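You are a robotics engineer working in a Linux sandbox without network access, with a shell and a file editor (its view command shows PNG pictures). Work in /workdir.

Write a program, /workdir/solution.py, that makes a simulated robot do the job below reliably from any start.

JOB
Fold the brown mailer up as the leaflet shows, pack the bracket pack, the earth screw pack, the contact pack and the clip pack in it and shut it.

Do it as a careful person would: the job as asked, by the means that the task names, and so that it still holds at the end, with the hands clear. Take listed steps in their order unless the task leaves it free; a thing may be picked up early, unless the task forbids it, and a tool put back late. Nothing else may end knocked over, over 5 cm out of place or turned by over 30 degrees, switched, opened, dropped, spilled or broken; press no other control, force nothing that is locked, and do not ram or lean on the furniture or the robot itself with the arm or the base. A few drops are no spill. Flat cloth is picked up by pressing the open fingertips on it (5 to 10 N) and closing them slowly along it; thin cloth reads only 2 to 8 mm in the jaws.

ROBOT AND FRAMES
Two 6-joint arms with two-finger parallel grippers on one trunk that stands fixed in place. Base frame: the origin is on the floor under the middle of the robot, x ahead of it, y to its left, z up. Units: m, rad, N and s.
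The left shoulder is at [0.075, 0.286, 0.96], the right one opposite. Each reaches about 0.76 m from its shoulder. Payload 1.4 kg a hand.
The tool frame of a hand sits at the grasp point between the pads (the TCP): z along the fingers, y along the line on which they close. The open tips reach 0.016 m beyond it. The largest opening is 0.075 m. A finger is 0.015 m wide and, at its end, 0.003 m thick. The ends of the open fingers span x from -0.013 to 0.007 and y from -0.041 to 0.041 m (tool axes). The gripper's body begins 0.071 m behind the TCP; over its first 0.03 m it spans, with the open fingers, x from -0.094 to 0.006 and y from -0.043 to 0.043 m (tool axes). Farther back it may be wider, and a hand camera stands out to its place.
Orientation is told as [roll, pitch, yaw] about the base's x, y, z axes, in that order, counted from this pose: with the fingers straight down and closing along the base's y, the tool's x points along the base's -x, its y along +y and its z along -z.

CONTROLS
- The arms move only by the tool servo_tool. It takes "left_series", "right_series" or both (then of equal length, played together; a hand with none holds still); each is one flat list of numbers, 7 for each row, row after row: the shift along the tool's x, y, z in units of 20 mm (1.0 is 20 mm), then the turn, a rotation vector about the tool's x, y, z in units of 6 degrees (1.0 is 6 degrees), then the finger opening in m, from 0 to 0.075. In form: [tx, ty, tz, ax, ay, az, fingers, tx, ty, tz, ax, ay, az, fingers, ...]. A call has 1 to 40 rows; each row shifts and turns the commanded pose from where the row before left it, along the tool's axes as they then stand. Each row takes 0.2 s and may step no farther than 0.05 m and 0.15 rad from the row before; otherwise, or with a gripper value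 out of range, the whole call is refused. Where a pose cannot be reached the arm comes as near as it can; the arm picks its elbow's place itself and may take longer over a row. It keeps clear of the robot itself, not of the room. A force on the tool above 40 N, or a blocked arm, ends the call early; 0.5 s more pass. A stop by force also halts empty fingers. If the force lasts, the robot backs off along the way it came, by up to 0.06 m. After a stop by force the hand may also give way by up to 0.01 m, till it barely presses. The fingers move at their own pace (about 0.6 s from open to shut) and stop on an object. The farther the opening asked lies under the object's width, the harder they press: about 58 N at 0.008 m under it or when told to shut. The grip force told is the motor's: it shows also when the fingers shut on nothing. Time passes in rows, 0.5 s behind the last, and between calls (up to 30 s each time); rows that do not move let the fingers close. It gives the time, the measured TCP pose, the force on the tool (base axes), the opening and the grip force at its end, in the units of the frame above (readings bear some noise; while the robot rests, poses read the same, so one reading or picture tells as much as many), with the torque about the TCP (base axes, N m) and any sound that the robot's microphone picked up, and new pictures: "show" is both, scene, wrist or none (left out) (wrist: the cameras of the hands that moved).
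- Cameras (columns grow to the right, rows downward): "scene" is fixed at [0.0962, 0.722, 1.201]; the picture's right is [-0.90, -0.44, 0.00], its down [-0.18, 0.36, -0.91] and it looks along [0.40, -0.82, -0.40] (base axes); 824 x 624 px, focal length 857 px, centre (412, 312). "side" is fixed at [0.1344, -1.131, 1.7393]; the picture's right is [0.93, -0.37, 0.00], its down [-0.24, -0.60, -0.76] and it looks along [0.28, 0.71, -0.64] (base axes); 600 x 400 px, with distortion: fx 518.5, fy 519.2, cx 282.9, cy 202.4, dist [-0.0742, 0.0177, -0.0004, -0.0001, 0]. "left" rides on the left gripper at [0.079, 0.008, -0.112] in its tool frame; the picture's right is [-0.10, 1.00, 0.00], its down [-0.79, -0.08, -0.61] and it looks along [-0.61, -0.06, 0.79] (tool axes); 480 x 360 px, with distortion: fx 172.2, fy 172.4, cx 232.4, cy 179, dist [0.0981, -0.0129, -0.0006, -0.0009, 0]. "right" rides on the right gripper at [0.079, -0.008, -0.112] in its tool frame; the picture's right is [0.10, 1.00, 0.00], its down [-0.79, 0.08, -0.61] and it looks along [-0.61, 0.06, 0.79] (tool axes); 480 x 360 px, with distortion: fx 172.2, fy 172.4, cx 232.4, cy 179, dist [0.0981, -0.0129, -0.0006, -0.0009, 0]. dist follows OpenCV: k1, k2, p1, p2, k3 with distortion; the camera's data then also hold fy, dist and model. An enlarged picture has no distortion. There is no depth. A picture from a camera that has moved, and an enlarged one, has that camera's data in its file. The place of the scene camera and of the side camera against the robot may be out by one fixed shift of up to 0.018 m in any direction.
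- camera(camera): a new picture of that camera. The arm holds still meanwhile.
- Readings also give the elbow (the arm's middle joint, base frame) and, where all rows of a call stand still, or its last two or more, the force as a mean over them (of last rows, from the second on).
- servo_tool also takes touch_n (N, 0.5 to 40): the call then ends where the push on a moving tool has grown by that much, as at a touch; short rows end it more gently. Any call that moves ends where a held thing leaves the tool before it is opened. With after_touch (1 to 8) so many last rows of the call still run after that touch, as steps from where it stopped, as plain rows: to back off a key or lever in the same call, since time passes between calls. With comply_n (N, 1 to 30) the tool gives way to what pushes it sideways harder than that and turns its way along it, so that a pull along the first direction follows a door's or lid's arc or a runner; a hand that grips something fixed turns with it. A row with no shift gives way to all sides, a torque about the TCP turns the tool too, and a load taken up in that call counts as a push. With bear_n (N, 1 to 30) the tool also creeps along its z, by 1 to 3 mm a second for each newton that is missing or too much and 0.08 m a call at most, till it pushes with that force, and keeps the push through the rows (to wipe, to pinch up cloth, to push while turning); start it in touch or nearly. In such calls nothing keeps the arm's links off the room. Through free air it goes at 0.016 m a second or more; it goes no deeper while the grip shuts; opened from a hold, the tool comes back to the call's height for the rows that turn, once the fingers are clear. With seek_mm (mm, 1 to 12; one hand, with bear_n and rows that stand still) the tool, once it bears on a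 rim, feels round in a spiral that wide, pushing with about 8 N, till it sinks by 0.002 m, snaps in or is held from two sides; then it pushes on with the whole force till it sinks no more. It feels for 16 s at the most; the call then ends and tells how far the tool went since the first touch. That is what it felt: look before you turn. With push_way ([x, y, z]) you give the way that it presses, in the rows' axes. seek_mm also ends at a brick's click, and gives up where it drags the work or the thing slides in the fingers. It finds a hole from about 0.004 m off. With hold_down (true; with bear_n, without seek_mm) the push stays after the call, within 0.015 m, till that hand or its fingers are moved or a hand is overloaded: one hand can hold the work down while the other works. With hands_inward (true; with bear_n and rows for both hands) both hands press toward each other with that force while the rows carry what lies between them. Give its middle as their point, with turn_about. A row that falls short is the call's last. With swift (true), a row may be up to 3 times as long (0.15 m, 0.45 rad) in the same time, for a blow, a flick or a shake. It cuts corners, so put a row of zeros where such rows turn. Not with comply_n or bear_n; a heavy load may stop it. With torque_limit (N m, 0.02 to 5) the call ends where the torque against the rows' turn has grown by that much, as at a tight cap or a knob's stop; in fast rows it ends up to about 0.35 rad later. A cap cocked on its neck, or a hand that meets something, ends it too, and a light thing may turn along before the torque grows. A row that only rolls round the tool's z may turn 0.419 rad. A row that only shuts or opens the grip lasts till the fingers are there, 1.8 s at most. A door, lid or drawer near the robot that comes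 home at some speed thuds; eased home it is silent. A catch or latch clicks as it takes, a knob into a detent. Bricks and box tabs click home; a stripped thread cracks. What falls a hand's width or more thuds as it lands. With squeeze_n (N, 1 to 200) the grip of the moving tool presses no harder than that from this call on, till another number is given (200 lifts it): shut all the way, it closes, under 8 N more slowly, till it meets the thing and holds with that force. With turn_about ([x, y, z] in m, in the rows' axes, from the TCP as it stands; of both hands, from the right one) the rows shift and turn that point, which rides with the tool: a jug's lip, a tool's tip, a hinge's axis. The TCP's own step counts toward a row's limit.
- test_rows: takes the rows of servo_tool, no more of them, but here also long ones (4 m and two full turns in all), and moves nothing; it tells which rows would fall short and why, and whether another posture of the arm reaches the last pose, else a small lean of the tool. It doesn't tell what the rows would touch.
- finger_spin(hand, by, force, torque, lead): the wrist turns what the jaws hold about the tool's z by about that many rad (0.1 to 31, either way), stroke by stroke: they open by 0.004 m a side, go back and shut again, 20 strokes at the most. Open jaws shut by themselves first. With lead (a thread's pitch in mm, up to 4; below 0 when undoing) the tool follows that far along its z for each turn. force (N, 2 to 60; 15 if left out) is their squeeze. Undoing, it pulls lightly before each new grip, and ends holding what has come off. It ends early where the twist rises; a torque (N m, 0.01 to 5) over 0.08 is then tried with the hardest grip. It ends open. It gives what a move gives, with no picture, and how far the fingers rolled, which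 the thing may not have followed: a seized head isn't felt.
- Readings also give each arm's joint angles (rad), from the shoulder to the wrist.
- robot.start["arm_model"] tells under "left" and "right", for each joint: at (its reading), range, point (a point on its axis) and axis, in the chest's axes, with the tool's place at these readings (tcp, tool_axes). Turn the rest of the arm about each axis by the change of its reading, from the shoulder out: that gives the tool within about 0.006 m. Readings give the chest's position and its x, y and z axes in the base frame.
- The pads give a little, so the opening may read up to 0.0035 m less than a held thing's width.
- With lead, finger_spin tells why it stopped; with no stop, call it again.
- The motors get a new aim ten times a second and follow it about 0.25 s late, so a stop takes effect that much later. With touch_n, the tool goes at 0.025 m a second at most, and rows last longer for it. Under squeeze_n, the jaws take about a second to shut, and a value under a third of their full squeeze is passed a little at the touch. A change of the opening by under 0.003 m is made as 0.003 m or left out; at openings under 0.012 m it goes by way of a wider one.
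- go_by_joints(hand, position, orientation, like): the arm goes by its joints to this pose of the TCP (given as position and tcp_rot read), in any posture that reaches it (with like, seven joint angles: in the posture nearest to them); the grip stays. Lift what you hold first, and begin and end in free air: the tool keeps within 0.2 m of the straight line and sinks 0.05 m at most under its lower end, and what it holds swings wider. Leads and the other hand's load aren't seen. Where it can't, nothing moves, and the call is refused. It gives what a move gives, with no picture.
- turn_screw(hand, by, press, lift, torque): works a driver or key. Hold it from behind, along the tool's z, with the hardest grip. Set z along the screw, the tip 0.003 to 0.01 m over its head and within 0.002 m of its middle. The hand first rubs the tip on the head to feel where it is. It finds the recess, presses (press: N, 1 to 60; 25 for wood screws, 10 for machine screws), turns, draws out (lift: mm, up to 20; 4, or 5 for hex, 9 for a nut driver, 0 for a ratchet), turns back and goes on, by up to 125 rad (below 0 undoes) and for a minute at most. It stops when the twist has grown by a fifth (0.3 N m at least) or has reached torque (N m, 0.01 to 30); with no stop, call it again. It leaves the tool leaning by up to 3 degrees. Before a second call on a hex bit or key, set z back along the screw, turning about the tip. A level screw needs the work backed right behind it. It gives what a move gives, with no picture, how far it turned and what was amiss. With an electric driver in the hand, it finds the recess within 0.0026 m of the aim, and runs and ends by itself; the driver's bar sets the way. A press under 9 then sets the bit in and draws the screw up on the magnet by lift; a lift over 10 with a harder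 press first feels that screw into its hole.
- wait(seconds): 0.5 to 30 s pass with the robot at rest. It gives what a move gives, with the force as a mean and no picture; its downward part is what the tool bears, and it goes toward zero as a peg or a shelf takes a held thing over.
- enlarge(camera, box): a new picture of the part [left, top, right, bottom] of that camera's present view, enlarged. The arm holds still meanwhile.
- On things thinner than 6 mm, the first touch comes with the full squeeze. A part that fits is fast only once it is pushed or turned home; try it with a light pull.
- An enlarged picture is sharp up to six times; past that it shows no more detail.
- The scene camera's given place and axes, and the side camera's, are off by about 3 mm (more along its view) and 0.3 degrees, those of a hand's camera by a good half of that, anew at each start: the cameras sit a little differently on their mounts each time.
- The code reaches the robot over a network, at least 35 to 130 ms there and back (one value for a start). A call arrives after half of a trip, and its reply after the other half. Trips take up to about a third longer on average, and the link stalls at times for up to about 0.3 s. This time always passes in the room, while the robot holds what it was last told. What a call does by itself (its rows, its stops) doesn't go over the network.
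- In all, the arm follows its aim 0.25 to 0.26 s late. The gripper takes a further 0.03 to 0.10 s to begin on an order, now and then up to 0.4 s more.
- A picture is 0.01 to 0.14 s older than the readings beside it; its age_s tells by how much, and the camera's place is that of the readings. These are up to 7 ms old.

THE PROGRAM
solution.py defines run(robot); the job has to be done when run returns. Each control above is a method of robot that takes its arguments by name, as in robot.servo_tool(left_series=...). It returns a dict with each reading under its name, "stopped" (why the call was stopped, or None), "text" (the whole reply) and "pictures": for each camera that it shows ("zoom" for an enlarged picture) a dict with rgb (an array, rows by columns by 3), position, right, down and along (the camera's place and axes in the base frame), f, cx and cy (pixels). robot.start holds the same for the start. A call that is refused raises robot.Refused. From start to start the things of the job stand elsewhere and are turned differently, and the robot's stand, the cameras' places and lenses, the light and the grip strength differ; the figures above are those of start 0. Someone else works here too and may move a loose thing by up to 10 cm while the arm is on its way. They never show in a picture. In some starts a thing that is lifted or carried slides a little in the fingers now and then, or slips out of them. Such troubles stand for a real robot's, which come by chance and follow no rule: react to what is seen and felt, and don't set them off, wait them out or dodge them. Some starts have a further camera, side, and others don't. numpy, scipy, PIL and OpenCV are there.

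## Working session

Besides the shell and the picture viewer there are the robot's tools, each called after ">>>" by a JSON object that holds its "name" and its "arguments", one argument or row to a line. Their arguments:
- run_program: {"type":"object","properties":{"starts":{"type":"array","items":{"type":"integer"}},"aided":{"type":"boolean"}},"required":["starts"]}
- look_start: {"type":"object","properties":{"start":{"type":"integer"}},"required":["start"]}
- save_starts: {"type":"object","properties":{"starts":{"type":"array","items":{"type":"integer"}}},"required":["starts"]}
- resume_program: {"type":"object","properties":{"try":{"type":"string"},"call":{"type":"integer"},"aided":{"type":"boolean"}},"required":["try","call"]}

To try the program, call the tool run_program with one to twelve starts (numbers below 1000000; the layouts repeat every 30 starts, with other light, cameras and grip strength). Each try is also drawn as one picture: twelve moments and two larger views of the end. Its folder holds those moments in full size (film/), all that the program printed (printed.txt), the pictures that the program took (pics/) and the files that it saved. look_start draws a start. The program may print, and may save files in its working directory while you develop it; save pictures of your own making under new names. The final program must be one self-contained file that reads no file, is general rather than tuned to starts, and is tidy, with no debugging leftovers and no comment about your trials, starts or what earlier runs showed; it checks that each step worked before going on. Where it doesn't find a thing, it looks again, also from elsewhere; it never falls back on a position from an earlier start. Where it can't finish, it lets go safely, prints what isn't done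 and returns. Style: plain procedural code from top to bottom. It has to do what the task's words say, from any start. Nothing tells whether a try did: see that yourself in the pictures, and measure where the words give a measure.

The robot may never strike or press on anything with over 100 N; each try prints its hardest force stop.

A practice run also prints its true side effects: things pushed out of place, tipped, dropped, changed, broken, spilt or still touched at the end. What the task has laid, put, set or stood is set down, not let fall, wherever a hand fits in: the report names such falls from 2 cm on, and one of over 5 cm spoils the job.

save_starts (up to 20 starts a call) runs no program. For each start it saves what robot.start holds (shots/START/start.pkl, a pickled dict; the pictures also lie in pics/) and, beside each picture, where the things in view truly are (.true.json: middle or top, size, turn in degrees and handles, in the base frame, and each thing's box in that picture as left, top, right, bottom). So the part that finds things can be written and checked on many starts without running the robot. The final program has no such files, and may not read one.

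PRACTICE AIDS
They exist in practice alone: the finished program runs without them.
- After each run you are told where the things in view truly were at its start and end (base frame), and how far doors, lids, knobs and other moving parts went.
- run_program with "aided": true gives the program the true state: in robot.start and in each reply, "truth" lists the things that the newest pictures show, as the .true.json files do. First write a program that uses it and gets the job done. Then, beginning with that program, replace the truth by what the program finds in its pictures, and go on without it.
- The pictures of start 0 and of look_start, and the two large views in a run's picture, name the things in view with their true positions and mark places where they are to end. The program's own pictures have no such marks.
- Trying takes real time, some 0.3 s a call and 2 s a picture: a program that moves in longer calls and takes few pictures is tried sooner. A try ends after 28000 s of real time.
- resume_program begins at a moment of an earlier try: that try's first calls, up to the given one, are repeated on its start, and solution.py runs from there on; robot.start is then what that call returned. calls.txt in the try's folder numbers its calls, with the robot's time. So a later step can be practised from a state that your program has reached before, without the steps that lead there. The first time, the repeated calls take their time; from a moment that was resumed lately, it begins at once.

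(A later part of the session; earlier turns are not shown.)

```bash
cd /workdir; cat src/a_model.py src/c_move.py
```

```text
import re

import cv2
import numpy as np
from scipy.optimize import least_squares
from scipy.spatial.distance import cdist
from scipy.spatial.transform import Rotation

HANDS = ('left', 'right')
SIDE = {'left': 1, 'right': -1}
OTHER = {'left': 'right', 'right': 'left'}
DOWN = np.diag([-1.0, 1.0, -1.0])
TABLE = 0.740
TABLE_DEPTH = 0.55
OPEN = 0.075
G = {}
ARM = {}


class Stuck(Exception):
    """A step could not be done."""


# ---------------------------------------------------------------- geometry

def cos(deg):
    return np.cos(np.radians(deg))


def sin(deg):
    return np.sin(np.radians(deg))


def expr(v):
    return cv2.Rodrigues(np.asarray(v, float))[0]


def logr(R):
    return Rotation.from_matrix(R).as_rotvec()


def rx(deg):
    return expr([np.radians(deg), 0, 0])


def ry(deg):
    return expr([0, np.radians(deg), 0])


def rz(deg):
    return expr([0, 0, np.radians(deg)])


def wrapped(deg, period=360):
    return (deg + period / 2) % period - period / 2


def square(M):
    u, _, v = np.linalg.svd(np.array(M, float).T)
    return u @ v


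# ---------------------------------------------------------------- the mailer
# Box frame, in mm: origin under the middle of the base, x towards the lid, y to the left.

def rect(x0, x1, y0, y1):
    return [(x0, y0), (x1, y0), (x1, y1), (x0, y1)]


def die_cut():
    """Each panel of the flat blank: parent, point and axis of its crease, outline."""
    tuck = [(244.2, 87), (282, 87), (293, 84), (301, 76), (304, 65)]
    cut = {'base': (None, (0, 0), (0, 0, 1), rect(-61.5, 61.5, -103.2, 103.2)),
           'front wall': ('base', (-61.5, 0), (0, 1, 0), rect(-124.6, -61.5, -100, 100)),
           'back wall': ('base', (61.5, 0), (0, -1, 0), rect(61.5, 124.6, -100, 100)),
           'lid': ('back wall', (124.6, 0), (0, -1, 0), rect(124.6, 244.2, -92.3, 92.3)),
           'tuck flap': ('lid', (244.2, 0), (0, -1, 0), tuck + [(x, -y) for x, y in tuck[::-1]])}
    ear = [(65.5, 100), (122.8, 100), (121, 134), (107.5, 156.8), (69, 156.8), (65.5, 153)]
    wing = [(127, 92.2), (131, 106), (141, 120), (158, 133.5), (180, 146), (220.5, 146), (238.5, 92.2)]
    for h, g in SIDE.items():
        for name, parent, y0, outline in (
                ('front ear', 'front wall', 100, [(-x, y) for x, y in ear]),
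                ('back ear', 'back wall', 100, ear),
                ('outer wall', 'base', 103.2, rect(-63.5, 63.5, 103.2, 166.3)),
                ('wall top', h + ' outer wall', 166.3, rect(-59.5, 59.5, 166.3, 173)),
                ('inner wall', h + ' wall top', 173, [(-59.5, 173), (59.5, 173), (56, 233.5), (-56, 233.5)]),
                ('lid wing', 'lid', 92.2, wing)):
            cut[h + ' ' + name] = (parent, (0, g * y0), (g, 0, 0), [(x, g * y) for x, y in outline])
    return cut


PANELS = die_cut()

# The estimate X (covariance G['cov']): the base's x, y and yaw, the angle of each crease, and for each
# arm its joint offsets, its shift, its camera's mount and the slack left at its latest picture.
BOX = [0, 1, 2]
CREASE = {name: 2 + i for i, name in enumerate(PANELS) if i}
FIRST = {h: 19 + 21 * i for i, h in enumerate(HANDS)}
ARM_SIGMA = np.repeat([0.035, 0.035, 0.012, 0.0012, 0.003, 0.0006, 0.002], 3)
X = np.zeros(61)


def frames(x):
    """For each panel the rotation and shift that take its flat mid-plane (m) to the base frame."""
    out = {'base': (expr([0, 0, x[2]]), np.array([x[0], x[1], TABLE + 0.0015]))}
    for name, i in CREASE.items():
        parent, point, axis, _ = PANELS[name]
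        R, t = out[parent]
        Q, c = expr(np.multiply(axis, x[i])), np.array([*point, 0]) / 1000
        out[name] = R @ Q, t + R @ (c - Q @ c)
    return out


def angle(name):
    return np.degrees(X[CREASE[name]])


def box_axes():
    return expr([0, 0, X[2]])


def to_world(xyz):
    return np.array([X[0], X[1], TABLE]) + box_axes() @ xyz / 1000


def to_box(p):
    return (p - [X[0], X[1], TABLE]) @ box_axes() * 1000


# ---------------------------------------------------------------- the arms

JOINTS = [0, 1, 3, 4, 5, 6]
STIFFNESS = np.array([80, 80, 80, 10, 10, 10.0])
LAG = np.array([8, 27, 16, 24, 21, 15]) * 1e-3
PLAY = np.array([3, 2, 1, 3, 2.5, 3]) * 1e-3


def load_arms(start):
    chest = np.array(start['chest position'])
    for h in HANDS:
        m = start['arm_model'][h]
        axis = np.array(m['axis'])[JOINTS]
        ARM[h] = dict(at=np.array(m['at'])[JOINTS], range=np.array(m['range'])[JOINTS],
                      point=np.array(m['point'])[JOINTS] + chest, tcp=np.array(m['tcp']) + chest,
                      axis=axis / np.linalg.norm(axis, axis=1)[:, None], R=square(m['tool_axes']))


def fk(h, q, more=False):
    """Tool pose at these joint angles; with more, also the Jacobian and the joints' places."""
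    a = ARM[h]
    R, t, axes, points = np.eye(3), np.zeros(3), [], []
    for w, c, d in zip(a['axis'], a['point'], q - a['at']):
        axes.append(R @ w)
        points.append(R @ c + t)
        Q = expr(w * d)
        R, t = R @ Q, t + R @ (c - Q @ c)
    p = R @ a['tcp'] + t
    if not more:
        return p, R @ a['R']
    axes, points = np.array(axes), np.array(points)
    return p, R @ a['R'], np.vstack([np.cross(axes, p - points).T, axes.T]), points


def ik(h, p, R, q, spare=0.0):
    """Joint angles near q for a tool pose, keeping spare rad off the joints' ends, and how far they fall short."""
    low, high = ARM[h]['range'].T + spare * np.array([[1, 1, 5, 1, 1, 1], [-1] * 6])
    q = np.clip(q, low, high)
    for _ in range(60):
        p0, R0, J, _ = fk(h, q, True)
        e = np.r_[p - p0, 0.1 * logr(R @ R0.T)]
        J[3:] *= 0.1
        pull = J.T @ e
        J[:, ((q <= low) & (pull < 0)) | ((q >= high) & (pull > 0))] = 0
        d = np.linalg.solve(J.T @ J + (1e-6 + 0.01 * e @ e) * np.eye(6), J.T @ e)
        q = np.clip(q + d / max(1, np.abs(d).max() / 0.3), low, high)
        if np.abs(d).max() < 2e-5:
            break
    return q, np.linalg.norm(e)


def read(h):
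    r = G['last']
    return np.array(r[h + '_position'], float), Rotation.from_euler('xyz', r[h + '_tcp_rot']).as_matrix() @ DOWN


def motor(h):
    return ik(h, *read(h), np.array(G['last'][h + '_joint angles'])[JOINTS])[0]


def opening(h):
    return min(OPEN, G['last'][h + '_gripper_width'])


def true_pose(h, q, x=X):
    """Where the tool really is at these motor angles."""
    e = x[FIRST[h]:]
    p, R = fk(h, q + e[:6] - PLAY * ARM[h]['way'])
    return p + e[6:9] + e[15:18], expr(e[18:21]) @ R


def motor_for(h, p, R, q):
    e = X[FIRST[h]:]
    slack = e[:6] - PLAY * ARM[h]['way']
    q, short = ik(h, p - e[6:9] - e[15:18], expr(-e[18:21]) @ R, q + slack, 0.07)
    return q - slack, short


def where(h):
    return true_pose(h, motor(h))


def aim(h):
    return true_pose(h, ARM[h]['q'])


def call(name, **args):
    reply = getattr(G['robot'], name)(**args)
    G['last'].update(reply)
    G['clicks'] = G.get('clicks', 0) + sum(line.count('click') for line in reply['text'].splitlines() if 'heard' in line)
    return reply


def begin(robot):
    G.update(robot=robot, last=dict(robot.start))
    load_arms(robot.start)
    X[:] = 0
    X[0] = 0.4
    G['cov'] = np.diag(np.r_[0.1, 0.1, 1.0, [0.003] * 16, ARM_SIGMA, ARM_SIGMA] ** 2)
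    for h, a in ARM.items():
        a.update(cmd=read(h), sure=False, q=motor(h), home=motor(h), way=np.zeros(6), bias=np.zeros(6), lag=LAG, load=np.zeros(6), push=np.zeros(4),
                 w=min(OPEN, robot.start[h + '_gripper_width']))


# ---------------------------------------------------------------- moving
# A waypoint is (position, rotation, opening, push). The push is a force (N, base axes) at a fingertip,
# followed by that tip's place across the tool; it is made by aiming the soft joints beyond the pose.

NO_PUSH = np.zeros(4)


def between(a, b, n):
    turn = logr(a[1].T @ b[1])
    return [(a[0] + (b[0] - a[0]) * i / n, a[1] @ expr(turn * i / n)) for i in range(1, n + 1)]


def steps_between(a, b, step, turn):
    return int(np.ceil(max(np.linalg.norm(b[0] - a[0]) / step, np.linalg.norm(logr(a[1].T @ b[1])) / turn, 1)))


def send(commands, resumes=3, **options):
    """Plays each hand's list of commanded (position, rotation, opening). Tells whether it ran to its end.

    Card that slides between the fingers also counts as a thing leaving the tool; such a stop is passed over."""
    rows, poses = {h: [] for h in commands}, {h: [ARM[h]['cmd']] for h in commands}
    for i in range(max(map(len, commands.values()))):
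        goal = {h: c[min(i, len(c) - 1)] for h, c in commands.items()}
        n = max(steps_between(poses[h][-1], goal[h], 0.048, 0.145) for h in commands)
        for h in commands:
            for p, R in between(poses[h][-1], goal[h], n):
                p0, R0 = poses[h][-1][:2]
                rows[h].append([*((p - p0) @ R0 / 0.02), *(logr(R0.T @ R) / np.radians(6)), goal[h][2]])
                poses[h].append((p, R, goal[h][2]))
    for i in range(0, len(rows[h]), 40):
        reply = call('servo_tool', **{h + '_series': np.ravel(rows[h][i:i + 40]).tolist() for h in commands}, **options)
        if reply['stopped'] or 'out of reach' in reply['text'] or 'short by' in reply['text']:
            G['stop'] = reply['text']  # dev
            slid = re.search(r'in row (\d+).*left the tool', reply['text'])
            rest = slid and {h: poses[h][i + int(slid[1]):] if h in commands else [(*ARM[h]['cmd'], ARM[h]['w'])] for h in HANDS}
            for h in HANDS if reply['stopped'] else commands:
                ARM[h].update(cmd=read(h), sure=False)
            if slid and resumes:
                return send(rest, resumes - 1)
            for h in commands:
                ARM[h].update(q=motor(h), way=np.zeros(6), load=np.zeros(6), push=NO_PUSH)
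            return False
        for h in commands:
            ARM[h]['cmd'] = poses[h][i:i + 41][-1][:2]
    return True


def command(h):
    """The pose to ask for, so that the arm gets to its aim against its friction and pushes as wanted."""
    a = ARM[h]
    _, R, J, _ = fk(h, a['q'], True)
    force = a['push'][:3]
    torque = J.T @ np.r_[force, np.cross(R @ (-0.002, a['push'][3], 0.016), force)]
    return (*fk(h, a['q'] + a['lag'] * a['way'] + a['bias'] + a['load'] + torque / STIFFNESS), a['w'])


def plan(h, waypoints, step, turn, unload=False):
    a = ARM[h]
    path, last = [], (*aim(h), a['w'], a['push'])
    for b in waypoints:
        n = max(steps_between(last, b, step, turn), int(np.ceil(np.linalg.norm(b[3] - last[3]) / 4)))
        path += [(p, R, b[2], last[3] + (b[3] - last[3]) * (i + 1) / n) for i, (p, R) in enumerate(between(last, b, n))]
        last = b
    commands, load = [], a['load']
    for i, (p, R, w, push) in enumerate(path):
        q, short = motor_for(h, p, R, a['q'])
        G['short'] = max(G.get('short', 0), short)  # dev
        a.update(way=np.clip(a['way'] + (q - a['q']) / 0.003, -1, 1), q=q, w=w, push=push)
        if unload:
            a['load'] = load * (1 - (i + 1) / len(path))
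        commands.append(command(h))
    return commands


def go(h, *waypoints, step=0.03, turn=0.13, unload=False, still=0, **options):
    commands = plan(h, waypoints, step, turn, unload)
    return send({h: commands + commands[-1:] * still}, **options)


def go_both(waypoints, step=0.03, turn=0.13, **options):
    return send({h: plan(h, w, step, turn) for h, w in waypoints.items()}, **options)


def settle_command(h):
    """A stop resets the commanded pose; a move by the joints, in free air, makes it known again."""
    p, R = ARM[h]['cmd']
    try:
        call('go_by_joints', hand=h, position=p.tolist(), like=G['last'][h + '_joint angles'],
             orientation=Rotation.from_matrix(R @ DOWN).as_euler('xyz').tolist())
        ARM[h].update(sure=True, bias=np.zeros(6))
    except G['robot'].Refused:
        pass


def learn(h):
    """Learns from where the tool has come to rest, in free air, how far each joint trails its command."""
    a = ARM[h]
    error = np.clip(a['q'] - motor(h), -0.015, 0.015) * (np.abs(a['way']) > 0.9)
    a['bias'] = np.clip(a['bias'] + 0.3 * error, -0.015, 0.015)
    a['lag'] = np.clip(a['lag'] + 0.3 * error * a['way'], 0.3 * LAG, 1.7 * LAG)


def reach(h, *waypoints, step=0.03, tolerance=1.0):
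    """Goes through free air and eases in at the last waypoint, to within tolerance (m) if it can."""
    a = ARM[h]
    if not a['sure'] and go(h, waypoints[0], step=step):
        settle_command(h)
    commands = plan(h, waypoints, step, 0.13)
    before = commands[-2] if len(commands) > 1 else a['cmd']
    ease = between(before, commands[-1], 10)
    if not send({h: commands[:-1] + [(*ease[i], a['w']) for i in (5, 8, 9, 9)]}):
        return False
    learn(h)
    for _ in range(4):
        if np.linalg.norm(where(h)[0] - aim(h)[0]) < tolerance:
            break
        error = a['q'] - motor(h)
        a['way'] = np.where(np.abs(error) > 0.003, np.sign(error), a['way'])
        send({h: [command(h)] * 2})
        learn(h)
    return True


def take_up(h, limit):
    """Aims the joints farther by what they have fallen behind under a load, adding up to limit newtons in all."""
    a = ARM[h]
    load = a['load'] + 0.7 * (a['q'] - motor(h))
    J = fk(h, a['q'], True)[2][:3]
    force = np.linalg.norm(np.linalg.solve(J / STIFFNESS @ J.T, J @ load))
    a['load'] = load * min(1, limit / (force + 1e-6))
    G['force'] = force  # dev


def follow(h, waypoints, limit=6, step=0.015, tries=1):
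    """Goes from waypoint to waypoint against a load, adding up to limit newtons to keep to them."""
    for waypoint in waypoints:
        for _ in range(tries):
            if not go(h, waypoint, step=step):
                return False
            take_up(h, limit)
            note('follow %.1f' % G['force'], h)
            if np.linalg.norm(where(h)[0] - aim(h)[0]) < 0.004:
                break
    return True


def lean(h, roll, pitch, yaw):
    """A tool rotation told in the box frame for the left hand; the right hand's is its mirror image."""
    return box_axes() @ rx(SIDE[h] * roll) @ ry(pitch) @ rz(SIDE[h] * yaw) @ DOWN


def pitched(h, pitch, roll, yaw):
    """Like lean, but the hand is rolled sideways first and then pitched."""
    return box_axes() @ ry(pitch) @ rx(SIDE[h] * roll) @ rz(SIDE[h] * yaw) @ DOWN


def tip(h, finger, w):
    return np.array([-0.002, SIDE[h] * finger * (w / 2 + 0.0015), 0.015])


def spot(h, xyz, turn, w=0.0, finger=0, push=(0, 0, 0)):
    """The waypoint that puts a fingertip (finger 1 or -1; 0 is midway) at xyz, mirrored for the right hand."""
    mirror = np.array([1, SIDE[h], 1])
    R = turn if np.ndim(turn) == 2 else lean(h, *turn)
    t = tip(h, finger, w)
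    corner = 0.004 * abs(R[2, 0]) + 0.0015 * abs(R[2, 1])
    return to_world(mirror * xyz) + (0, 0, corner) - R @ t, R, w, np.r_[box_axes() @ (mirror * push), t[1]]


def tip_place(h, finger=0):
    p, R = where(h)
    return to_box(p + R @ tip(h, finger, G['last'][h + '_gripper_width'])) * (1, SIDE[h], 1)


def press(h, xy, turn, w=0.0, force=22, above=80):
    """Holds the card down on the table."""
    reach(h, spot(h, (*xy, above), turn, w), spot(h, (*xy, 14), turn, w), tolerance=0.003)
    go(h, spot(h, (*xy, 1), turn, w), step=0.004)
    ARM[h]['q'] = motor(h)
    go(h, (*aim(h), w, np.array([0, 0, -force, 0])))


def let_go(h, back=0.06, up=0.0):
    (p, R), w = aim(h), ARM[h]['w']
    go(h, (p, R, w, NO_PUSH), (p + (0, 0, 0.012), R, w, NO_PUSH), (p - back * R[:, 2] + (0, 0, 0.012 + up), R, w, NO_PUSH))


def fixed(h, xyz, turn=(0, 0, 0)):
    """A waypoint told in the base frame for the left hand, with open fingers."""
    g = SIDE[h]
    return np.multiply(xyz, (1, g, 1)), rx(g * turn[0]) @ ry(turn[1]) @ rz(g * turn[2]) @ DOWN, OPEN, NO_PUSH


def parked(h):
    return fixed(h, (0.3, 0.36, 0.98))


def swing(h, waypoint):
    """Waypoints along the straight line to this one, on which the hand turns the way that its joints allow."""
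    p, q = aim(h)[0], ARM[h]['q']
    goal = motor_for(h, *waypoint[:2], ARM[h]['home'])[0]
    return [(p + s * (waypoint[0] - p), true_pose(h, q + s * (goal - q))[1], *waypoint[2:]) for s in (0.25, 0.5, 0.75)] + [waypoint]


def park(h):
    go(h, *swing(h, parked(h)))


def peek(h, xyz=(-50, 170, 130), turn=(-15, -10, -30)):
    """Looks at the mailer, which may have shifted, from this place; failing that, from farther off."""
    disturb(6, 3)
    for place, way in ((xyz, turn), ((-70, 190, 200), (-20, -25, -25)), ((-110, 200, 280), (0, -15, -20))):
        reach(h, *swing(h, spot(h, place, way, OPEN)))
        if look(h):
            return
    raise Stuck('the mailer is not seen in the shape expected')


# Balls (x, y, z and radius in mm, tool axes) that cover the hand with its camera, and each of its fingers.
HAND_BALLS = [(86, 0, -123, 24), (-44, 0, -120, 32), (-44, 0, -180, 40)] + [(x, y, -80, 24) for x in (-15, -73) for y in (-26, 26)]
FINGER_BALLS = [(-2, 2, 10, 5), (-10, 4, -8, 11), (-28, 10, -42, 22)]


def room(waypoint, points):
    """How far (m) the hand stays from these points, the robot's body, the table, the wall and the leaflet's corner."""
    p, R, w, _ = waypoint
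    balls = np.array(HAND_BALLS + [(x, g * (y + 500 * w), z, r) for x, y, z, r in FINGER_BALLS for g in (1, -1)]) / 1000
    centres = p + balls[:, :3] @ R.T
    x, y, z = centres.T
    wall = G['front'] + TABLE_DEPTH
    gaps = [cdist(centres, points).min(1), np.linalg.norm(np.maximum([x - 0.17, np.abs(y) - 0.46, np.abs(z - 0.85) - 0.04], 0), axis=0),
            np.where(balls[:, 3] > 0.02, z - TABLE, 1), wall - x, np.maximum(wall - 0.17 + 0.25 * (z - TABLE) - x, y + 0.12)]
    return (np.min(gaps, 0) - balls[:, 3]).min()


def ease(h, waypoints, points):
    """1 where the hand gets through these waypoints with room and joint travel to spare; 0 or less where it doesn't."""
    low, high = ARM[h]['range'].T
    q, least = ARM[h]['home'], min(1, min(room(waypoint, points) for waypoint in waypoints) / 0.012)
    for p, R, _, _ in waypoints:
        if least > -1:
            q, short = motor_for(h, p, R, q)
            least = min(least, ((np.minimum(q - low, high - q) - (0, 0, 0.3, 0, 0, 0)).min() - 0.06) / 0.25 - 100 * short)
    return least
```

```bash
cd /workdir; cat src/b_see.py
```

```text
# ---------------------------------------------------------------- seeing

REACHES = (30, 22, 15, 10, 6, 4, 3, 3)
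FINGER = [[(x, y, z) for x in (-9, 6) for y in (-2, 6) for z in (17,)] + [(x, y, -12) for x in (-30, 7) for y in (-2, 12)],
          [(x, y, -12) for x in (-30, 7) for y in (-2, 12)] + [(x, y, -47) for x in (-60, 8) for y in (-2, 27)],
          [(x, y, -47) for x in (-60, 8) for y in (-2, 27)] + [(x, y, -72) for x in (-96, 8) for y in (-40, 32)]]


def project(view, points):
    """Pixels of points given in the camera's own axes."""
    return points[..., :2] / np.maximum(points[..., 2:], 0.005) * view['f'] + view['centre']


def fill(mask, pixels):
    hull = cv2.convexHull(np.clip(pixels, -4000, 4000).astype(np.float32))
    cv2.fillConvexPoly(mask, np.round(hull * 4).astype(np.int32), 1, shift=2)


def sample(image, pixels):
    flat = pixels.reshape(-1, pixels.shape[-2], 2).astype(np.float32)
    return cv2.remap(image.astype(np.float32), flat[..., 0], flat[..., 1], cv2.INTER_LINEAR).reshape(pixels.shape[:-1])


def camera_pose(view, x):
    h = view['hand']
    p, R = true_pose(h, view['q'], x)
    e = x[FIRST[h]:]
    return p + R @ (view['mount'][0] + e[9:12]), R @ view['mount'][1] @ expr(e[12:15])


def robot_mask(view):
    """The pixels that the robot's own hands and forearms may cover."""
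    mask = np.zeros(view['rgb'].shape[:2], np.uint8)
    c, C = camera_pose(view, X)
    ball = np.array([(x, y, z) for x in (-1, 0, 1) for y in (-1, 0, 1) for z in (-1, 0, 1) if x or y or z])
    ball = ball / np.linalg.norm(ball, axis=1)[:, None]
    for h in HANDS:
        q = motor(h)
        p, R = true_pose(h, q)
        half = 500 * G['last'][h + '_gripper_width']
        parts = [p + np.add(piece, (0, half, 0)) * (1, g, 1) / 1000 @ R.T for piece in FINGER for g in (1, -1)]
        parts.append(p + np.array([(x, y, z) for x in (-96, 10) for y in (-50, 50) for z in (-70, -112)]) / 1000 @ R.T)
        if h != view['hand']:
            joints = fk(h, q, True)[3]
            wrist, lens = p + R @ (-0.044, 0, -0.17), p + R @ (0.086, 0, -0.12)
            for a, b, r in ((wrist, lens, 0.03), (wrist, joints[3], 0.07), (joints[3], joints[2], 0.06), (joints[2], joints[1], 0.06)):
                parts.append(np.vstack([a + r * ball, b + r * ball]))
        for part in parts:
            inside = (part - c) @ C
            if (inside[:, 2] > 0.005).sum() > 2:
                fill(mask, project(view, inside[inside[:, 2] > 0.005]))
    return mask


def make_view(pic, h):
    """A picture without distortion or colour cast, with a map of what is card (+1) and what is not (-1)."""
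    f, centre = np.array([pic['f'], pic.get('fy') or pic['f']]), np.array([pic['cx'], pic['cy']]) - 0.5
    lens = np.array([[f[0], 0, centre[0]], [0, f[1], centre[1]], [0, 0, 1]])
    rgb = cv2.undistort(pic['rgb'].astype(np.float32) + 0.01, lens, np.array(pic.get('dist', np.zeros(5))))
    blank = np.pad(rgb[1:-1, 1:-1, 0] == 0, 1, constant_values=True)
    some = rgb[::3, ::3].reshape(-1, 3)
    total = some.sum(1) + 1
    warmth = (some[:, 0] - some[:, 2]) / total
    white = (total > np.percentile(total, 55)) & (some.max(1) < 250)
    white &= warmth < np.percentile(warmth[white], 8) + 0.04
    rgb /= np.median(some[white], 0)
    p, R = read(h)
    mount = (pic['position'] - p) @ R, R.T @ square([pic['right'], pic['down'], pic['along']])
    view = dict(rgb=rgb, f=f, centre=centre, hand=h, q=motor(h), mount=mount)
    view['hidden'] = cv2.dilate(robot_mask(view) | blank, np.ones((5, 5), np.uint8)) > 0
    smooth = cv2.GaussianBlur(rgb, (0, 0), 0.8)
    light = smooth.mean(2)
    warmth = (smooth[..., 0] - smooth[..., 2]) / (light + 0.05)
    card = np.clip((warmth - 0.25) / 0.1, -1, 1)
    card[(light < 0.12) | (warmth > 1.15) | (view['hidden'] & (card < 0.9))] = 0
    gy, gx = np.gradient(np.log(light + 0.05))
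    view.update(card=card, brown=rgb[..., 0] - rgb[..., 2], hsv=cv2.cvtColor(smooth, cv2.COLOR_RGB2HSV),
                slopes=[cv2.GaussianBlur(g, (0, 0), 1.0) for g in (gx * gx, gx * gy, gy * gy)])
    return view


def outline_points():
    """Points along the cut edges and creases: panel number, place, tangent and outward normal (m)."""
    rows = []
    for k, (_, _, _, outline) in enumerate(PANELS.values()):
        corners = np.array(outline, float)
        for a, b in zip(corners, np.roll(corners, -1, 0)):
            length = np.linalg.norm(b - a)
            t = (b - a) / length
            n = np.array([t[1], -t[0]])
            n *= np.sign(n @ (a - corners.mean(0)))
            count = max(1, int(length / 5))
            rows += [(k, *(a + t * (2 + (length - 4) * (i + 0.5) / count)) / 1000, 0, *t, 0, *n, 0) for i in range(count)]
    rows = np.array(rows)
    return rows[:, 0].astype(int), rows[:, 1:4], rows[:, 4:7], rows[:, 7:]


def inner_points():
    """Points spread over the panels: panel number and place (m)."""
    grid = np.array([(x, y, 0) for x in range(-117, 305, 18) for y in range(-225, 235, 18)]) / 1000
    panel, index = np.nonzero([(grid @ normals.T < offsets).all(1) for normals, offsets in BOUNDS])
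    return panel, grid[index]


EDGE_PANEL, EDGE_POINT, EDGE_ALONG, EDGE_OUT = outline_points()
BOUNDS = [(EDGE_OUT[EDGE_PANEL == k], (EDGE_OUT * EDGE_POINT).sum(1)[EDGE_PANEL == k]) for k in range(len(PANELS))]
INNER_PANEL, INNER_POINT = inner_points()
SLABS = [np.array([(x, y, z) for x, y in p[3] for z in (-1.5, 1.5)]) / 1000 for p in PANELS.values()]


def panels_in(view, x):
    """Rotation and shift of each panel in the camera's axes."""
    c, C = camera_pose(view, x)
    poses = frames(x).values()
    return np.array([C.T @ R for R, _ in poses]), np.array([(t - c) @ C for _, t in poses])


def silhouette(view, x):
    mask = np.zeros(view['card'].shape, np.uint8)
    for slab, R, t in zip(SLABS, *panels_in(view, x)):
        points = slab @ R.T + t
        if points[:, 2].max() > 0.02:
            fill(mask, project(view, points))
    return mask


def placed(R, t, panel, points):
    return np.einsum('nij,nj->ni', R[panel], points) + t[panel]


def edge_pixels(view, x, panel, points):
    inside = placed(*panels_in(view, x), panel, points)
    return project(view, inside), inside[:, 2]


def find_edges(view, x, reach):
    """Where the mailer's silhouette is seen, within reach pixels of where x puts it."""
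    R, t = panels_in(view, x)
    facing = -np.sign((R[:, :, 2] * t).sum(1))
    points = EDGE_POINT + np.outer(facing[EDGE_PANEL], (0, 0, 0.0015))
    uv, depth = edge_pixels(view, x, EDGE_PANEL, points)
    along, out = (edge_pixels(view, x, EDGE_PANEL, points + 0.001 * d)[0] - uv for d in (EDGE_ALONG, EDGE_OUT))
    normal = along[:, ::-1] * (1, -1) / (np.linalg.norm(along, axis=1)[:, None] + 1e-9)
    normal *= np.sign((normal * out).sum(1))[:, None]
    steps = np.arange(-reach - 4, reach + 4.1, 0.5)
    line = uv[:, None] + steps[:, None] * normal[:, None]
    model = sample(silhouette(view, x), uv[:, None] + np.array([-2, 4, 7])[:, None] * normal[:, None])
    expected = (depth > 0.03) & (model[:, 0] > 0.5) & (model[:, 1:].max(1) < 0.5)
    card, brown = sample(view['card'], line), sample(view['brown'], line)
    span = max(6, reach)
    sums = np.cumsum(np.pad(card, ((0, 0), (span + 1, span))), 1)
    n = len(steps)
    split = (2 * sums[:, span:span + n] - sums[:, :n] - sums[:, 2 * span:2 * span + n]) / (2 * span)
    i = np.arange(len(uv))
    j = 8 + (split - 0.1 * (steps / reach) ** 2)[:, 8:-8].argmax(1)
    near = j[:, None] + np.arange(-6, 4)
    drop = brown[i[:, None], near - 2] - brown[i[:, None], near + 2]
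    weight = np.maximum(drop - 0.5 * drop.max(1)[:, None], 0) + 1e-9
    offset = (steps[near] * weight).sum(1) / weight.sum(1)
    clear = sample(view['hidden'], line)[i[:, None], j[:, None] + np.arange(-2, 8)].max(1) < 0.5
    found = expected & clear & (split[i, j] > 0.6)
    expected &= np.abs(card[:, n // 2 - 8:n // 2 + 9]).mean(1) > 0.6
    return EDGE_PANEL[found], points[found], normal[found], (uv + offset[:, None] * normal)[found], expected.sum()


def fit(view, x, reaches):
    """Refines x on the silhouette. Gives x, its covariance and the share of the visible outline that it explains."""
    h = view['hand']
    free = list(range(19)) + list(range(FIRST[h], FIRST[h] + 21))
    prior = np.linalg.inv(G['cov'])
    x = x.copy()
    for reach in reaches:
        panel, points, normal, target, expected = find_edges(view, x, reach)
        if len(panel) < 12:
            return x, G['cov'], 0
        miss = ((edge_pixels(view, x, panel, points)[0] - target) * normal).sum(1)
        J = np.zeros((len(miss), len(x)))
        for k in free:
            nudged = x.copy()
            nudged[k] += 1e-5
            J[:, k] = (((edge_pixels(view, nudged, panel, points)[0] - target) * normal).sum(1) - miss) / 1e-5
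        step = np.zeros(len(x))
        for scale in (1.0, 0.5, 0.3, 0.3):
            weight = 1 / (1 + ((miss + J @ step) / (scale * reach)) ** 2) ** 2 / (0.4 * reach) ** 2
            H = prior + J.T @ (J * weight[:, None])
            step = np.linalg.solve(H, prior @ (X - x) - J.T @ (weight * miss))
        x += step
    return x, np.linalg.inv(H), (np.abs(miss + J @ step) < 1.5).sum() / max(expected, len(miss), 60)


def forget(indices, sigma, value=None):
    """Drops what is known of these parts of the estimate."""
    G['cov'][indices, :] = G['cov'][:, indices] = 0
    G['cov'][indices, indices] = np.square(sigma)
    if value is not None:
        X[indices] = value


def disturb(mm, deg):
    G['cov'][BOX, BOX] += np.square([mm / 1000, mm / 1000, np.radians(deg)])


def expect(name, deg, sigma):
    forget([CREASE[name]], np.radians(sigma), np.radians(deg))


def covered(points, R, t):
    """Which of these points (in the camera's axes) lie behind a panel."""
    hidden = np.zeros(len(points), bool)
    for (normals, offsets), axes, origin in zip(BOUNDS, R, t):
        eye, local = -origin @ axes, (points - origin) @ axes
        beyond = np.flatnonzero(local[:, 2] * np.sign(eye[2]) < -0.002)
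        hit = eye + (local[beyond] - eye) * (eye[2] / (eye[2] - local[beyond, 2:]))
        hidden[beyond] |= (hit @ normals.T < offsets).all(1)
    return hidden


def evidence(view, x):
    """How well the picture bears out x: card within its silhouette and contrast across its visible edges."""
    R, t = panels_in(view, x)
    points = placed(R, t, EDGE_PANEL, EDGE_POINT)
    uv = project(view, points)
    du, dv = (project(view, placed(R, t, EDGE_PANEL, EDGE_POINT + 0.005 * EDGE_ALONG)) - uv).T
    a, b, c = (sample(slope, uv) for slope in view['slopes'])
    length = np.hypot(du, dv) + 1e-9
    across, along = a * dv * dv - 2 * b * du * dv + c * du * du, a * du * du + 2 * b * du * dv + c * dv * dv
    contrast = np.sqrt(np.maximum(across - along / 2, 0)) / length
    visible = ~covered(points, R, t) & (points[:, 2] > 0.03) & (sample(~view['hidden'], uv) > 0.5)
    edges = ((contrast / (contrast + 0.04) - 0.4) * np.minimum(length, 8))[visible].sum()
    return edges + 0.06 * view['card'][silhouette(view, x) > 0].sum()


def scan(view, x, name):
    """Tries a crease at all angles, and puts the one that the picture bears out into x and into the estimate."""
    i, degs, scores = CREASE[name], np.arange(-30, 130, 2.0), []
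    for deg in degs:
        x[i] = np.radians(deg)
        scores.append(evidence(view, x) - 3 * np.log1p((x[i] - X[i]) ** 2 / G['cov'][i, i]))
    weights = np.exp((scores - max(scores)) / 1.5) * (np.abs(degs - degs[np.argmax(scores)]) < 15)
    best = np.average(degs, weights=weights)
    expect(name, best, np.hypot(1.5, np.average((degs - best) ** 2, weights=weights) ** 0.5))
    x[i] = X[i]


def search(view, spread, turn):
    """Looks for the mailer up to spread (m) and turn (degrees) from where it was, and makes that the estimate."""
    c, C = camera_pose(view, X)
    R, t = panels_in(view, X)
    points = placed(R, t, INNER_PANEL, INNER_POINT)
    weight = ~covered(points, R, t) * np.abs((R[INNER_PANEL, :, 2] * points).sum(1)) / np.linalg.norm(points, axis=1)
    points = points @ C.T + c - (X[0], X[1], 0)
    steps = np.arange(-spread, spread + 0.001, 0.0125)
    places = np.array([(X[0] + dx, X[1] + dy, 0) for dx in steps for dy in steps])
    tries = []
    for deg in np.arange(-turn, turn + 1, 6):
        scores = sample(view['card'], project(view, (points @ rz(deg).T + places[:, None] - c) @ C)) @ weight
        tries.append((scores.max(), *places[scores.argmax(), :2], X[2] + np.radians(deg)))
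    forget(BOX, (0.05, 0.05, 0.2))
    fits = []
    for _, *place in sorted(tries, reverse=True)[:5]:
        X[BOX] = place
        fits.append(fit(view, X, REACHES)[0])
    X[BOX] = max(fits, key=lambda x: evidence(view, x))[BOX]
    X[2] = (X[2] + np.pi) % (2 * np.pi) - np.pi


def study(view, spread=0.125, turn=42):
    """Updates the estimate from one wrist picture; tells whether the picture fits it."""
    slack = list(range(FIRST[view['hand']] + 15, FIRST[view['hand']] + 21))
    forget(slack, ARM_SIGMA[15:], 0)
    before = X.copy(), G['cov'].copy()
    doubtful = [name for name, i in CREASE.items() if G['cov'][i, i] > np.radians(3.5) ** 2]
    for afresh in (False, True)[:1 + (spread > 0)]:
        if afresh:
            search(view, spread, turn)
        x, cov, share = fit(view, X, REACHES)
        if doubtful:
            for name in doubtful:
                scan(view, x, name)
            x, cov, share = fit(view, x, REACHES[3:])
        surprise = (x - X) @ np.linalg.solve(G['cov'], x - X)
        G['share'], G['surprise'] = share, surprise  # dev
        if share > 0.6 and surprise < 150:
            X[:], G['cov'] = x, cov
            return True
        X[:], G['cov'] = before[0], before[1].copy()
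    return False


def look(h, **search_range):
    G['view'] = make_view(call('camera', camera=h)['pictures'][h], h)
    return study(G['view'], **search_range)


def table_front(view):
    """The x of the table's front edge, where its neutral top ends against the reddish floor."""
    c, C = camera_pose(view, X)
    xs, ys = np.arange(0.14, 0.38, 0.004), np.arange(-0.5, 0.5, 0.005)
    uv = project(view, (np.array([[(x, y, TABLE) for y in ys] for x in xs]) - c) @ C)
    red, green, blue = (np.log(sample(view['rgb'][..., i], uv) + 0.02) for i in range(3))
    bare = (sample(~view['hidden'], uv) > 0.99) & (sample(view['hsv'][..., 1], uv) < 0.25)
    floor = np.clip((red + blue) / 2 - green - 0.02, -0.02, 0.02) * bare
    return xs[np.cumsum(floor.sum(1)).argmax()]


def on_level(view, pixels, z):
    """The points at height z that these pixels show."""
    c, C = camera_pose(view, X)
    rays = np.c_[(pixels - view['centre']) / view['f'], np.ones(len(pixels))] @ C.T
    return c + rays * (z - c[2]) / np.minimum(rays[:, 2:], -1e-3)


def coloured(view, hues, least):
    """The pixels within these hues whose colour is stronger than least."""
    hue, strength, light = view['hsv'].transpose(2, 0, 1)
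    return ((hue - hues[0]) % 360 < hues[1] - hues[0]) & (strength > least) & (light > 0.08)


def blobs(view, hues, least):
    """The pixels of each patch within these hues whose core is stronger than least, the largest first."""
    mask = coloured(view, hues, 0.09 / np.maximum(view['hsv'][..., 2], 0.3))
    count, labels = cv2.connectedComponents(cv2.dilate(mask.astype(np.uint8), np.ones((3, 3), np.uint8)))
    cores = np.bincount(labels[coloured(view, hues, max(least, 0.38))], minlength=count)
    return [np.argwhere(mask & (labels == k))[:, ::-1] for k in np.argsort(-cores)[:3] if cores[k] > 8]


def fit_block(view, pixels, size):
    """Fits a block of this size (mm), lying on the table, into a patch's outline.

    Gives its x, y and yaw (degrees), the misfit (pixels) and the share of the outline that nothing hides."""
    c, C = camera_pose(view, X)
    ways = np.array([(cos(deg), sin(deg)) for deg in range(0, 360, 10)])
    extent = pixels @ ways.T
    clear = sample(~view['hidden'], pixels[extent.argmax(0)] + ways) > 0.99
    corners = np.array([(x, y, z) for x in (-0.5, 0.5) for y in (-0.5, 0.5) for z in (0, 1)]) * size / 1000

    def miss(place):
        uv = project(view, (corners @ rz(place[2]).T + (*place[:2], TABLE) - c) @ C)
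        beyond = (uv @ ways.T).max(0) - extent.max(0) - 0.3
        return np.where(clear | (beyond < 0), beyond, 0.05 * beyond)

    x, y, _ = on_level(view, pixels, TABLE + size[2] / 2000).mean(0)
    best = min((least_squares(miss, (x, y, yaw), x_scale=(0.01, 0.01, 20)) for yaw in (10, 55, 100, 145)), key=lambda r: r.cost)
    return best.x, np.sqrt(np.mean(best.fun ** 2)), clear.mean()
```

```bash
cd /workdir; cat src/d_pack.py src/g_run.py
```

```text
# ---------------------------------------------------------------- the packs
# For each pack: the hand that takes it, its hues (degrees), the strength of colour that tells it from the rest,
# its size (mm) and its slot in the mailer (x, y, yaw).
# A grip is (turn, pitch, roll): the way that the hand faces against the pack's length, and how it leans.

PACKS = {'bracket pack': dict(hand='left', hues=(205, 235), strength=0.2, size=(110, 40, 24), slot=(30, 0, -90)),
         'earth screw pack': dict(hand='left', hues=(120, 160), strength=0.2, size=(55, 40, 18), slot=(-19, 49, 0)),
         'contact pack': dict(hand='right', hues=(14, 27), strength=0.55, size=(58, 36, 20), slot=(-19, -1, 0)),
         'clip pack': dict(hand='right', hues=(-12, 11), strength=0.42, size=(52, 38, 18), slot=(-19, -50, 0))}
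PLACE = {}
WORK_WIDTH = 0.3
VIEWS = (((0.275, 0.2, 0.995), (0, 0, 0)), ((0.32, 0.37, 0.96), (0, -12, -5)), ((0.38, 0.08, 0.88), (0, -10, -30)),
         ((0.39, 0.17, 0.85), (-25, 0, 0)), ((0.36, 0.05, 0.84), (-10, 15, -80)), ((0.44, 0.08, 0.85), (0, -35, -10)))


def rim(name, place):
    """Points round the top of a pack that lies at this place."""
    ring = [(u, v, 1) for u in np.linspace(-0.5, 0.5, 11) for v in np.linspace(-0.5, 0.5, 5) if 0.5 in (abs(u), abs(v))]
    return np.multiply(ring, PACKS[name]['size']) / 1000 @ rz(place[2]).T + (*place[:2], TABLE)


def obstacles(but=None, mailer=True):
    R, t = map(np.array, zip(*frames(X).values()))
    clouds = [rim(name, place) for name, place in PLACE.items() if name != but]
    return np.vstack(clouds + [placed(R, t, EDGE_PANEL, EDGE_POINT), placed(R, t, INNER_PANEL, INNER_POINT)] * mailer)


def spot_pack(name):
    """Notes where the latest picture shows a pack on the table, and gives how much of its outline is seen."""
    for pixels in blobs(G['view'], PACKS[name]['hues'], PACKS[name]['strength']):
        place, misfit, clear = fit_block(G['view'], pixels, PACKS[name]['size'])
        if misfit < 1.5 + 0.04 * np.ptp(pixels, axis=0).max() and 0.1 < place[0] < 0.8 and abs(place[1]) < 0.72:
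            yaw = PLACE.get(name, place)[2]
            PLACE[name] = np.array([*place[:2], yaw + wrapped(place[2] - yaw, 180)])
            return clear + 0.01
    return 0


def is_packed(name):
    """Whether the latest picture shows this pack inside the mailer's walls."""
    pixels = np.argwhere(coloured(G['view'], PACKS[name]['hues'], PACKS[name]['strength']))[:, ::-1]
    return (np.abs(to_box(on_level(G['view'], pixels, TABLE + 0.018))[:, :2]) < (60, 97)).all(1).sum() > 36


def find_pack(name):
    h = PACKS[name]['hand']
    for hand, view in ((h, VIEWS[1]), (h, VIEWS[0]), (h, ((0.3, 0.42, 0.95), (0, 0, 25))), (OTHER[h], VIEWS[0])):
        if hand != h:
            park(h)
        reach(hand, *swing(hand, fixed(hand, *view)))
        look(hand, spread=0)
        if hand != h:
            park(hand)
        if spot_pack(name):
            return
    raise Stuck(f'the {name} is not seen')


def survey():
    """Finds the blank, the packs and the table's edge. The blank, seen from many sides, tells the arms' errors."""
    go_both({h: [(aim(h)[0] + (0, 0, 0.03), *fixed(h, (0, 0, 0))[1:]), parked(h)] for h in HANDS})
    fronts, best = [], {}
    for h in HANDS:
        for view in VIEWS:
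            reach(h, fixed(h, *view))
            if not look(h, **({} if fronts else dict(spread=0.25, turn=177))):
                continue
            if view == VIEWS[0] or not fronts:
                fronts.append(table_front(G['view']))
            for name in PACKS:
                if spot_pack(name):
                    quality = spot_pack(name) / np.linalg.norm(where(h)[0] - (*PLACE[name][:2], TABLE - 0.1))
                    best[name] = max(best.get(name, (0,)), (quality, *PLACE[name]))
        park(h)
    if not fronts:
        raise Stuck('the mailer is not seen')
    G['front'] = max(fronts)
    PLACE.update({name: np.array(found[1:]) for name, found in best.items()})
    for name in PACKS.keys() - best.keys():
        find_pack(name)
        park(PACKS[name]['hand'])


def jaw_span(name, grip):
    return PACKS[name]['size'][0 if grip[0] % 180 else 1] / 1000


def at_pack(name, place, grip, gap=None, lift=0.0, back=0.0):
    """The waypoint that has a pack at this place between the fingertips, gap (m) wider than it or else shut on it."""
    turn, pitch, roll = grip
    R = rz(place[2] + turn) @ rx(roll) @ ry(pitch) @ DOWN
    low = (PACKS[name]['size'][2] - 11 + lift + 3 * abs(sin(pitch))) / 1000 + 0.25 * jaw_span(name, grip) * abs(sin(roll))
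    w = 0.0 if gap is None else min(OPEN, jaw_span(name, grip) + gap)
    return np.array([*place[:2], TABLE + low]) - R @ (-0.003, 0, 0.014 + back / 1000), R, w, NO_PUSH


def grip_ease(name, place, grip, points):
    return ease(PACKS[name]['hand'], [at_pack(name, place, grip, 0.02, *way) for way in ((20, 70), (0, 35), (0, 0), (35, 0))], points)


def easiest_grip(name, grips):
    points = obstacles(but=name)
    scores = [grip_ease(name, PLACE[name], grip, points) for grip in grips]
    costs = [0.025 * abs(roll) + 0.003 * abs(pitch + 12) + 0.15 * bool(turn % 180) for turn, pitch, roll in grips]
    return grips[np.argmax(np.subtract(scores, costs) + 9 * np.greater(scores, 0))] if max(scores) > 0 else None


def holds_pack(name, grip):
    return abs(opening(PACKS[name]['hand']) - jaw_span(name, grip)) < 0.007


def back_off(h):
    p, R = where(h)
    go(h, (p, R, min(OPEN, max(opening(h), 0.04) + 0.012), NO_PUSH), still=2)
    go(h, (p - 0.05 * R[:, 2] + (0, 0, 0.06), R, ARM[h]['w'], NO_PUSH))


def take_pack(name, grips):
    """Takes a pack, after a close look has shown it where it was expected. Gives the grip, or None if none fits."""
    h = PACKS[name]['hand']
    for _ in range(7):
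        grip, was = easiest_grip(name, grips), PLACE[name]
        if grip is None:
            return None
        reach(h, *swing(h, at_pack(name, was, grip, 0.02, 60, 70)), at_pack(name, was, grip, 0.02, 20, 70))
        look(h, spread=0)
        clear = spot_pack(name)
        place = PLACE[name]
        note(f'{name} {grip} {clear:.2f} {place - was}', h)
        if not clear:
            find_pack(name)
        elif clear > 0.7 and np.linalg.norm((place - was) / (0.015, 0.015, 15)) < 1:
            reach(h, at_pack(name, place, grip, 0.02, 0, 40))
            reach(h, at_pack(name, place, grip, 0.02), step=0.012, tolerance=0.002)
            go(h, at_pack(name, place, grip), still=6, squeeze_n=14)
            if holds_pack(name, grip):
                go(h, at_pack(name, place, grip, None, 15), at_pack(name, place, grip, None, 32), step=0.012)
            note('lifted', h)
            if holds_pack(name, grip):
                return grip
            back_off(h)
    raise Stuck(f'the {name} could not be taken')


def carry_pack(name, grip, waypoints):
    """Carries the pack on; tells whether it is still held, and else lifts the empty hand clear."""
    h = PACKS[name]['hand']
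    for _ in range(2):
        if reach(h, *waypoints, step=0.025) or not holds_pack(name, grip):
            break
        waypoints = waypoints[-1:]
    if not holds_pack(name, grip):
        back_off(h)
        return False
    return True


def release_pack(name, entry, place, grip, lift=0.0):
    """Lowers the pack at entry, slides it on to its place and lets it go."""
    h = PACKS[name]['hand']
    reach(h, at_pack(name, entry, grip, None, lift + 28 * (not grip[2]), 28 * bool(grip[2])), step=0.015, tolerance=0.002)
    go(h, at_pack(name, entry, grip, None, lift + 3), at_pack(name, place, grip, None, lift + 2), at_pack(name, place, grip, None, lift - 2),
       step=0.006)
    note('down', h)
    go(h, at_pack(name, place, grip, 0.005, lift - 1), still=3)
    go(h, at_pack(name, place, grip, 0.005, lift, 25), at_pack(name, place, grip, 0.005, lift + 40, 70), step=0.015)


def packing_grips(name):
    return [(turn, pitch, 0) for turn in (0, 180) for pitch in ((0, -12) if PACKS[name]['size'][0] > 100 else (-22,))]


def in_the_way(name):
    return (SIDE[PACKS[name]['hand']] * rim(name, PLACE[name])[:, 1]).min() < WORK_WIDTH


def free_place(name, grip):
    """A place beside the work where the pack can be set down from this grip and taken again for packing."""
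    g, points = SIDE[PACKS[name]['hand']], obstacles(but=name)
    places = [(x, g * y, yaw) for x in np.arange(0.33, 0.5, 0.03) for y in (0.34, 0.38, 0.42, 0.46) for yaw in range(0, 360, 45)]
    places.sort(key=lambda p: np.linalg.norm(np.subtract(p[:2], PLACE[name][:2])) + 0.3 * abs(sin(p[2])))
    for place in places:
        edge = rim(name, place)
        if (edge[:, 0].min() > G['front'] + 0.025 and np.abs(edge[:, 1]).min() > WORK_WIDTH + 0.012
                and cdist(edge[:, :2], points[:, :2]).min() > 0.04 and grip_ease(name, place, grip, points) > 0.5
                and max(grip_ease(name, place, again, points) for again in packing_grips(name)) > 0.7):
            return np.array(place)
    return None


def set_aside(name):
    """Moves a pack to a free place beside the work; tells whether it did."""
    h, short = PACKS[name]['hand'], PACKS[name]['size'][0] < 65
    grips = [(turn, pitch, roll) for turn in range(0, 360, 90 if short else 180) for pitch in (30, 15, 0, -22, -40) for roll in (0, -12, 12)]
    for _ in range(4):
        grip = easiest_grip(name, grips)
        if grip is None or free_place(name, grip) is None:
            return False
        grip = take_pack(name, grips)
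        if grip is None:
            return False
        place = free_place(name, grip)
        moved = place is not None
        place = place if moved else PLACE[name]
        if carry_pack(name, grip, swing(h, at_pack(name, place, grip, None, 32))):
            release_pack(name, place, place, grip)
            PLACE[name] = place
            if moved:
                return True
        else:
            find_pack(name)
    return False


def nudge(name):
    """Slides a pack that no grip fits towards the hand's best reach, with the shut fingertips pressed on it."""
    h, points = PACKS[name]['hand'], obstacles(but=name)

    def stroke(R):
        start = np.r_[PLACE[name][:2], TABLE + PACKS[name]['size'][2] / 1000] - R @ tip(h, 0, 0)
        way = np.r_[(0.4, 0.4 * SIDE[h]) - PLACE[name][:2], 0]
        way /= np.linalg.norm(way)
        return [(start + along * way + (0, 0, up), R, 0.0, force * (0.3 * np.r_[way, 0] - (0, 0, 1, 0)))
                for along, up, force in ((0, 0.07, 0), (0, 0.012, 0), (0, 0, 0), (0, 0, 6), (0.07, 0, 6), (0.07, 0, 0), (0.07, 0.07, 0))]

    turns = [ry(pitch) @ rz(yaw) @ DOWN for pitch in (0, 25, -25) for yaw in range(0, 360, 45)]
    R = max(turns, key=lambda R: ease(h, stroke(R), points))
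    if ease(h, stroke(R), points) > 0:
        reach(h, *swing(h, stroke(R)[0]))
        look(h, spread=0)
        was = PLACE[name]
        if spot_pack(name) and np.linalg.norm((PLACE[name] - was)[:2]) < 0.02:
            reach(h, stroke(R)[1], tolerance=0.002)
            go(h, *stroke(R)[2:], step=0.008)
            note('nudged', h)
    find_pack(name)


def clear_work_area():
    for h in HANDS:
        names = [name for name, pack in PACKS.items() if pack['hand'] == h]
        for name in sorted(names, key=lambda name: -abs(PLACE[name][1])) * 2:
            if in_the_way(name):
                set_aside(name)
        park(h)


def look_inside(h):
    peek(h, (-40, 70, 180), (0, -8, -40))


def seen_inside(name):
    h = PACKS[name]['hand']
    look_inside(h)
    if not is_packed(name):
        peek(h, (10, 40, 140), (-5, -5, -70))
    return is_packed(name)


def has_moved(h):
    """Looks at the mailer with this free hand, and tells whether it stands elsewhere than before."""
    was = X[:2].copy()
    if not look(h):
        peek(h, *BESIDE)
    return np.linalg.norm(X[:2] - was) > 0.012


def put_in(name, grip):
    """Carries the pack in low and lifts it over the side wall. Small packs are slid back, out of the tuck flap's way."""
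    h, (x, y, yaw) = PACKS[name]['hand'], PACKS[name]['slot']
    long = PACKS[name]['size'][0] > 100
    grip = (0, grip[1], 25 * long)

    def at(x, y):
        return *to_world((x, y, 0))[:2], np.degrees(X[2]) + yaw

    low = swing(h, at_pack(name, at(-15, SIDE[h] * 250), grip, None, 36))
    for _ in range(3):
        if not carry_pack(name, grip, low + [at_pack(name, at(-15, SIDE[h] * 195), grip, None, 78)]):
            return
        low = []
        if has_moved(OTHER[h]):
            continue
        if not carry_pack(name, grip, [at_pack(name, at(min(x, -5), y), grip, None, 78)]):
            return
        if not has_moved(OTHER[h]):
            release_pack(name, at(x, y), at(x + (2 if long else 10), y), grip, 3 + 4 * long)
            return
    raise Stuck('the mailer does not stay in one place')


def pack_in(name):
    h = PACKS[name]['hand']
    for _ in range(7):
        reach(h, *swing(h, spot(h, (-70, 240, 170), (0, -10, -30), OPEN)))
        grip = take_pack(name, packing_grips(name))
        if grip is None:
            if not set_aside(name):
                nudge(name)
            continue
        put_in(name, grip)
        if seen_inside(name):
            del PLACE[name]
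            return
        find_pack(name)
    raise Stuck(f'the {name} is not in the mailer')


def pack_all():
    for h in HANDS:
        peek(OTHER[h], *BESIDE)
        look_inside(h)
        for name, pack in PACKS.items():
            if pack['hand'] == h:
                pack_in(name)
    park('left')
    park('right')


# ---------------------------------------------------------------- the job

def prepare():
    clear_work_area()
    x = max(0.372, G['front'] + 0.16)
    drag_blank(x, np.interp(x, (0.38, 0.41), (0, 0.02)), np.interp(x, (0.41, 0.47), (14, 22)))
    clear_work_area()


def give_up():
    """Opens the hands where they are and lifts them clear."""
    for h in HANDS:
        ARM[h].update(q=motor(h), load=np.zeros(6))
        go(h, (*aim(h), min(OPEN, opening(h) + 0.02), NO_PUSH), still=3)
        let_go(h, 0.08, 0.04)
        park(h)


STEPS = [('finding the mailer and the packs', survey), ('making room', prepare), ('folding the front wall', fold_front_wall),
         ('folding the back wall', fold_back_wall), ('folding the right ears', fold_right_ears),
         ('folding the left ears', fold_left_ears), ('folding the left side', fold_left_side), ('folding the right side', fold_right_side),
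         ('creasing the tuck flap', fold_tuck), ('packing', pack_all), ('folding the wings', fold_wings), ('shutting the lid', shut_mailer)]


def run(robot):
    begin(robot)
    for i, (_, step) in enumerate(STEPS):
        try:
            step()
            mark(step.__name__)
        except (Stuck, robot.Refused) as trouble:
            give_up()
            print(f'Stopped: {trouble}. Not done:', ', '.join(what for what, _ in STEPS[i:]))
            return
    print('The mailer is folded, packed and shut.')
```

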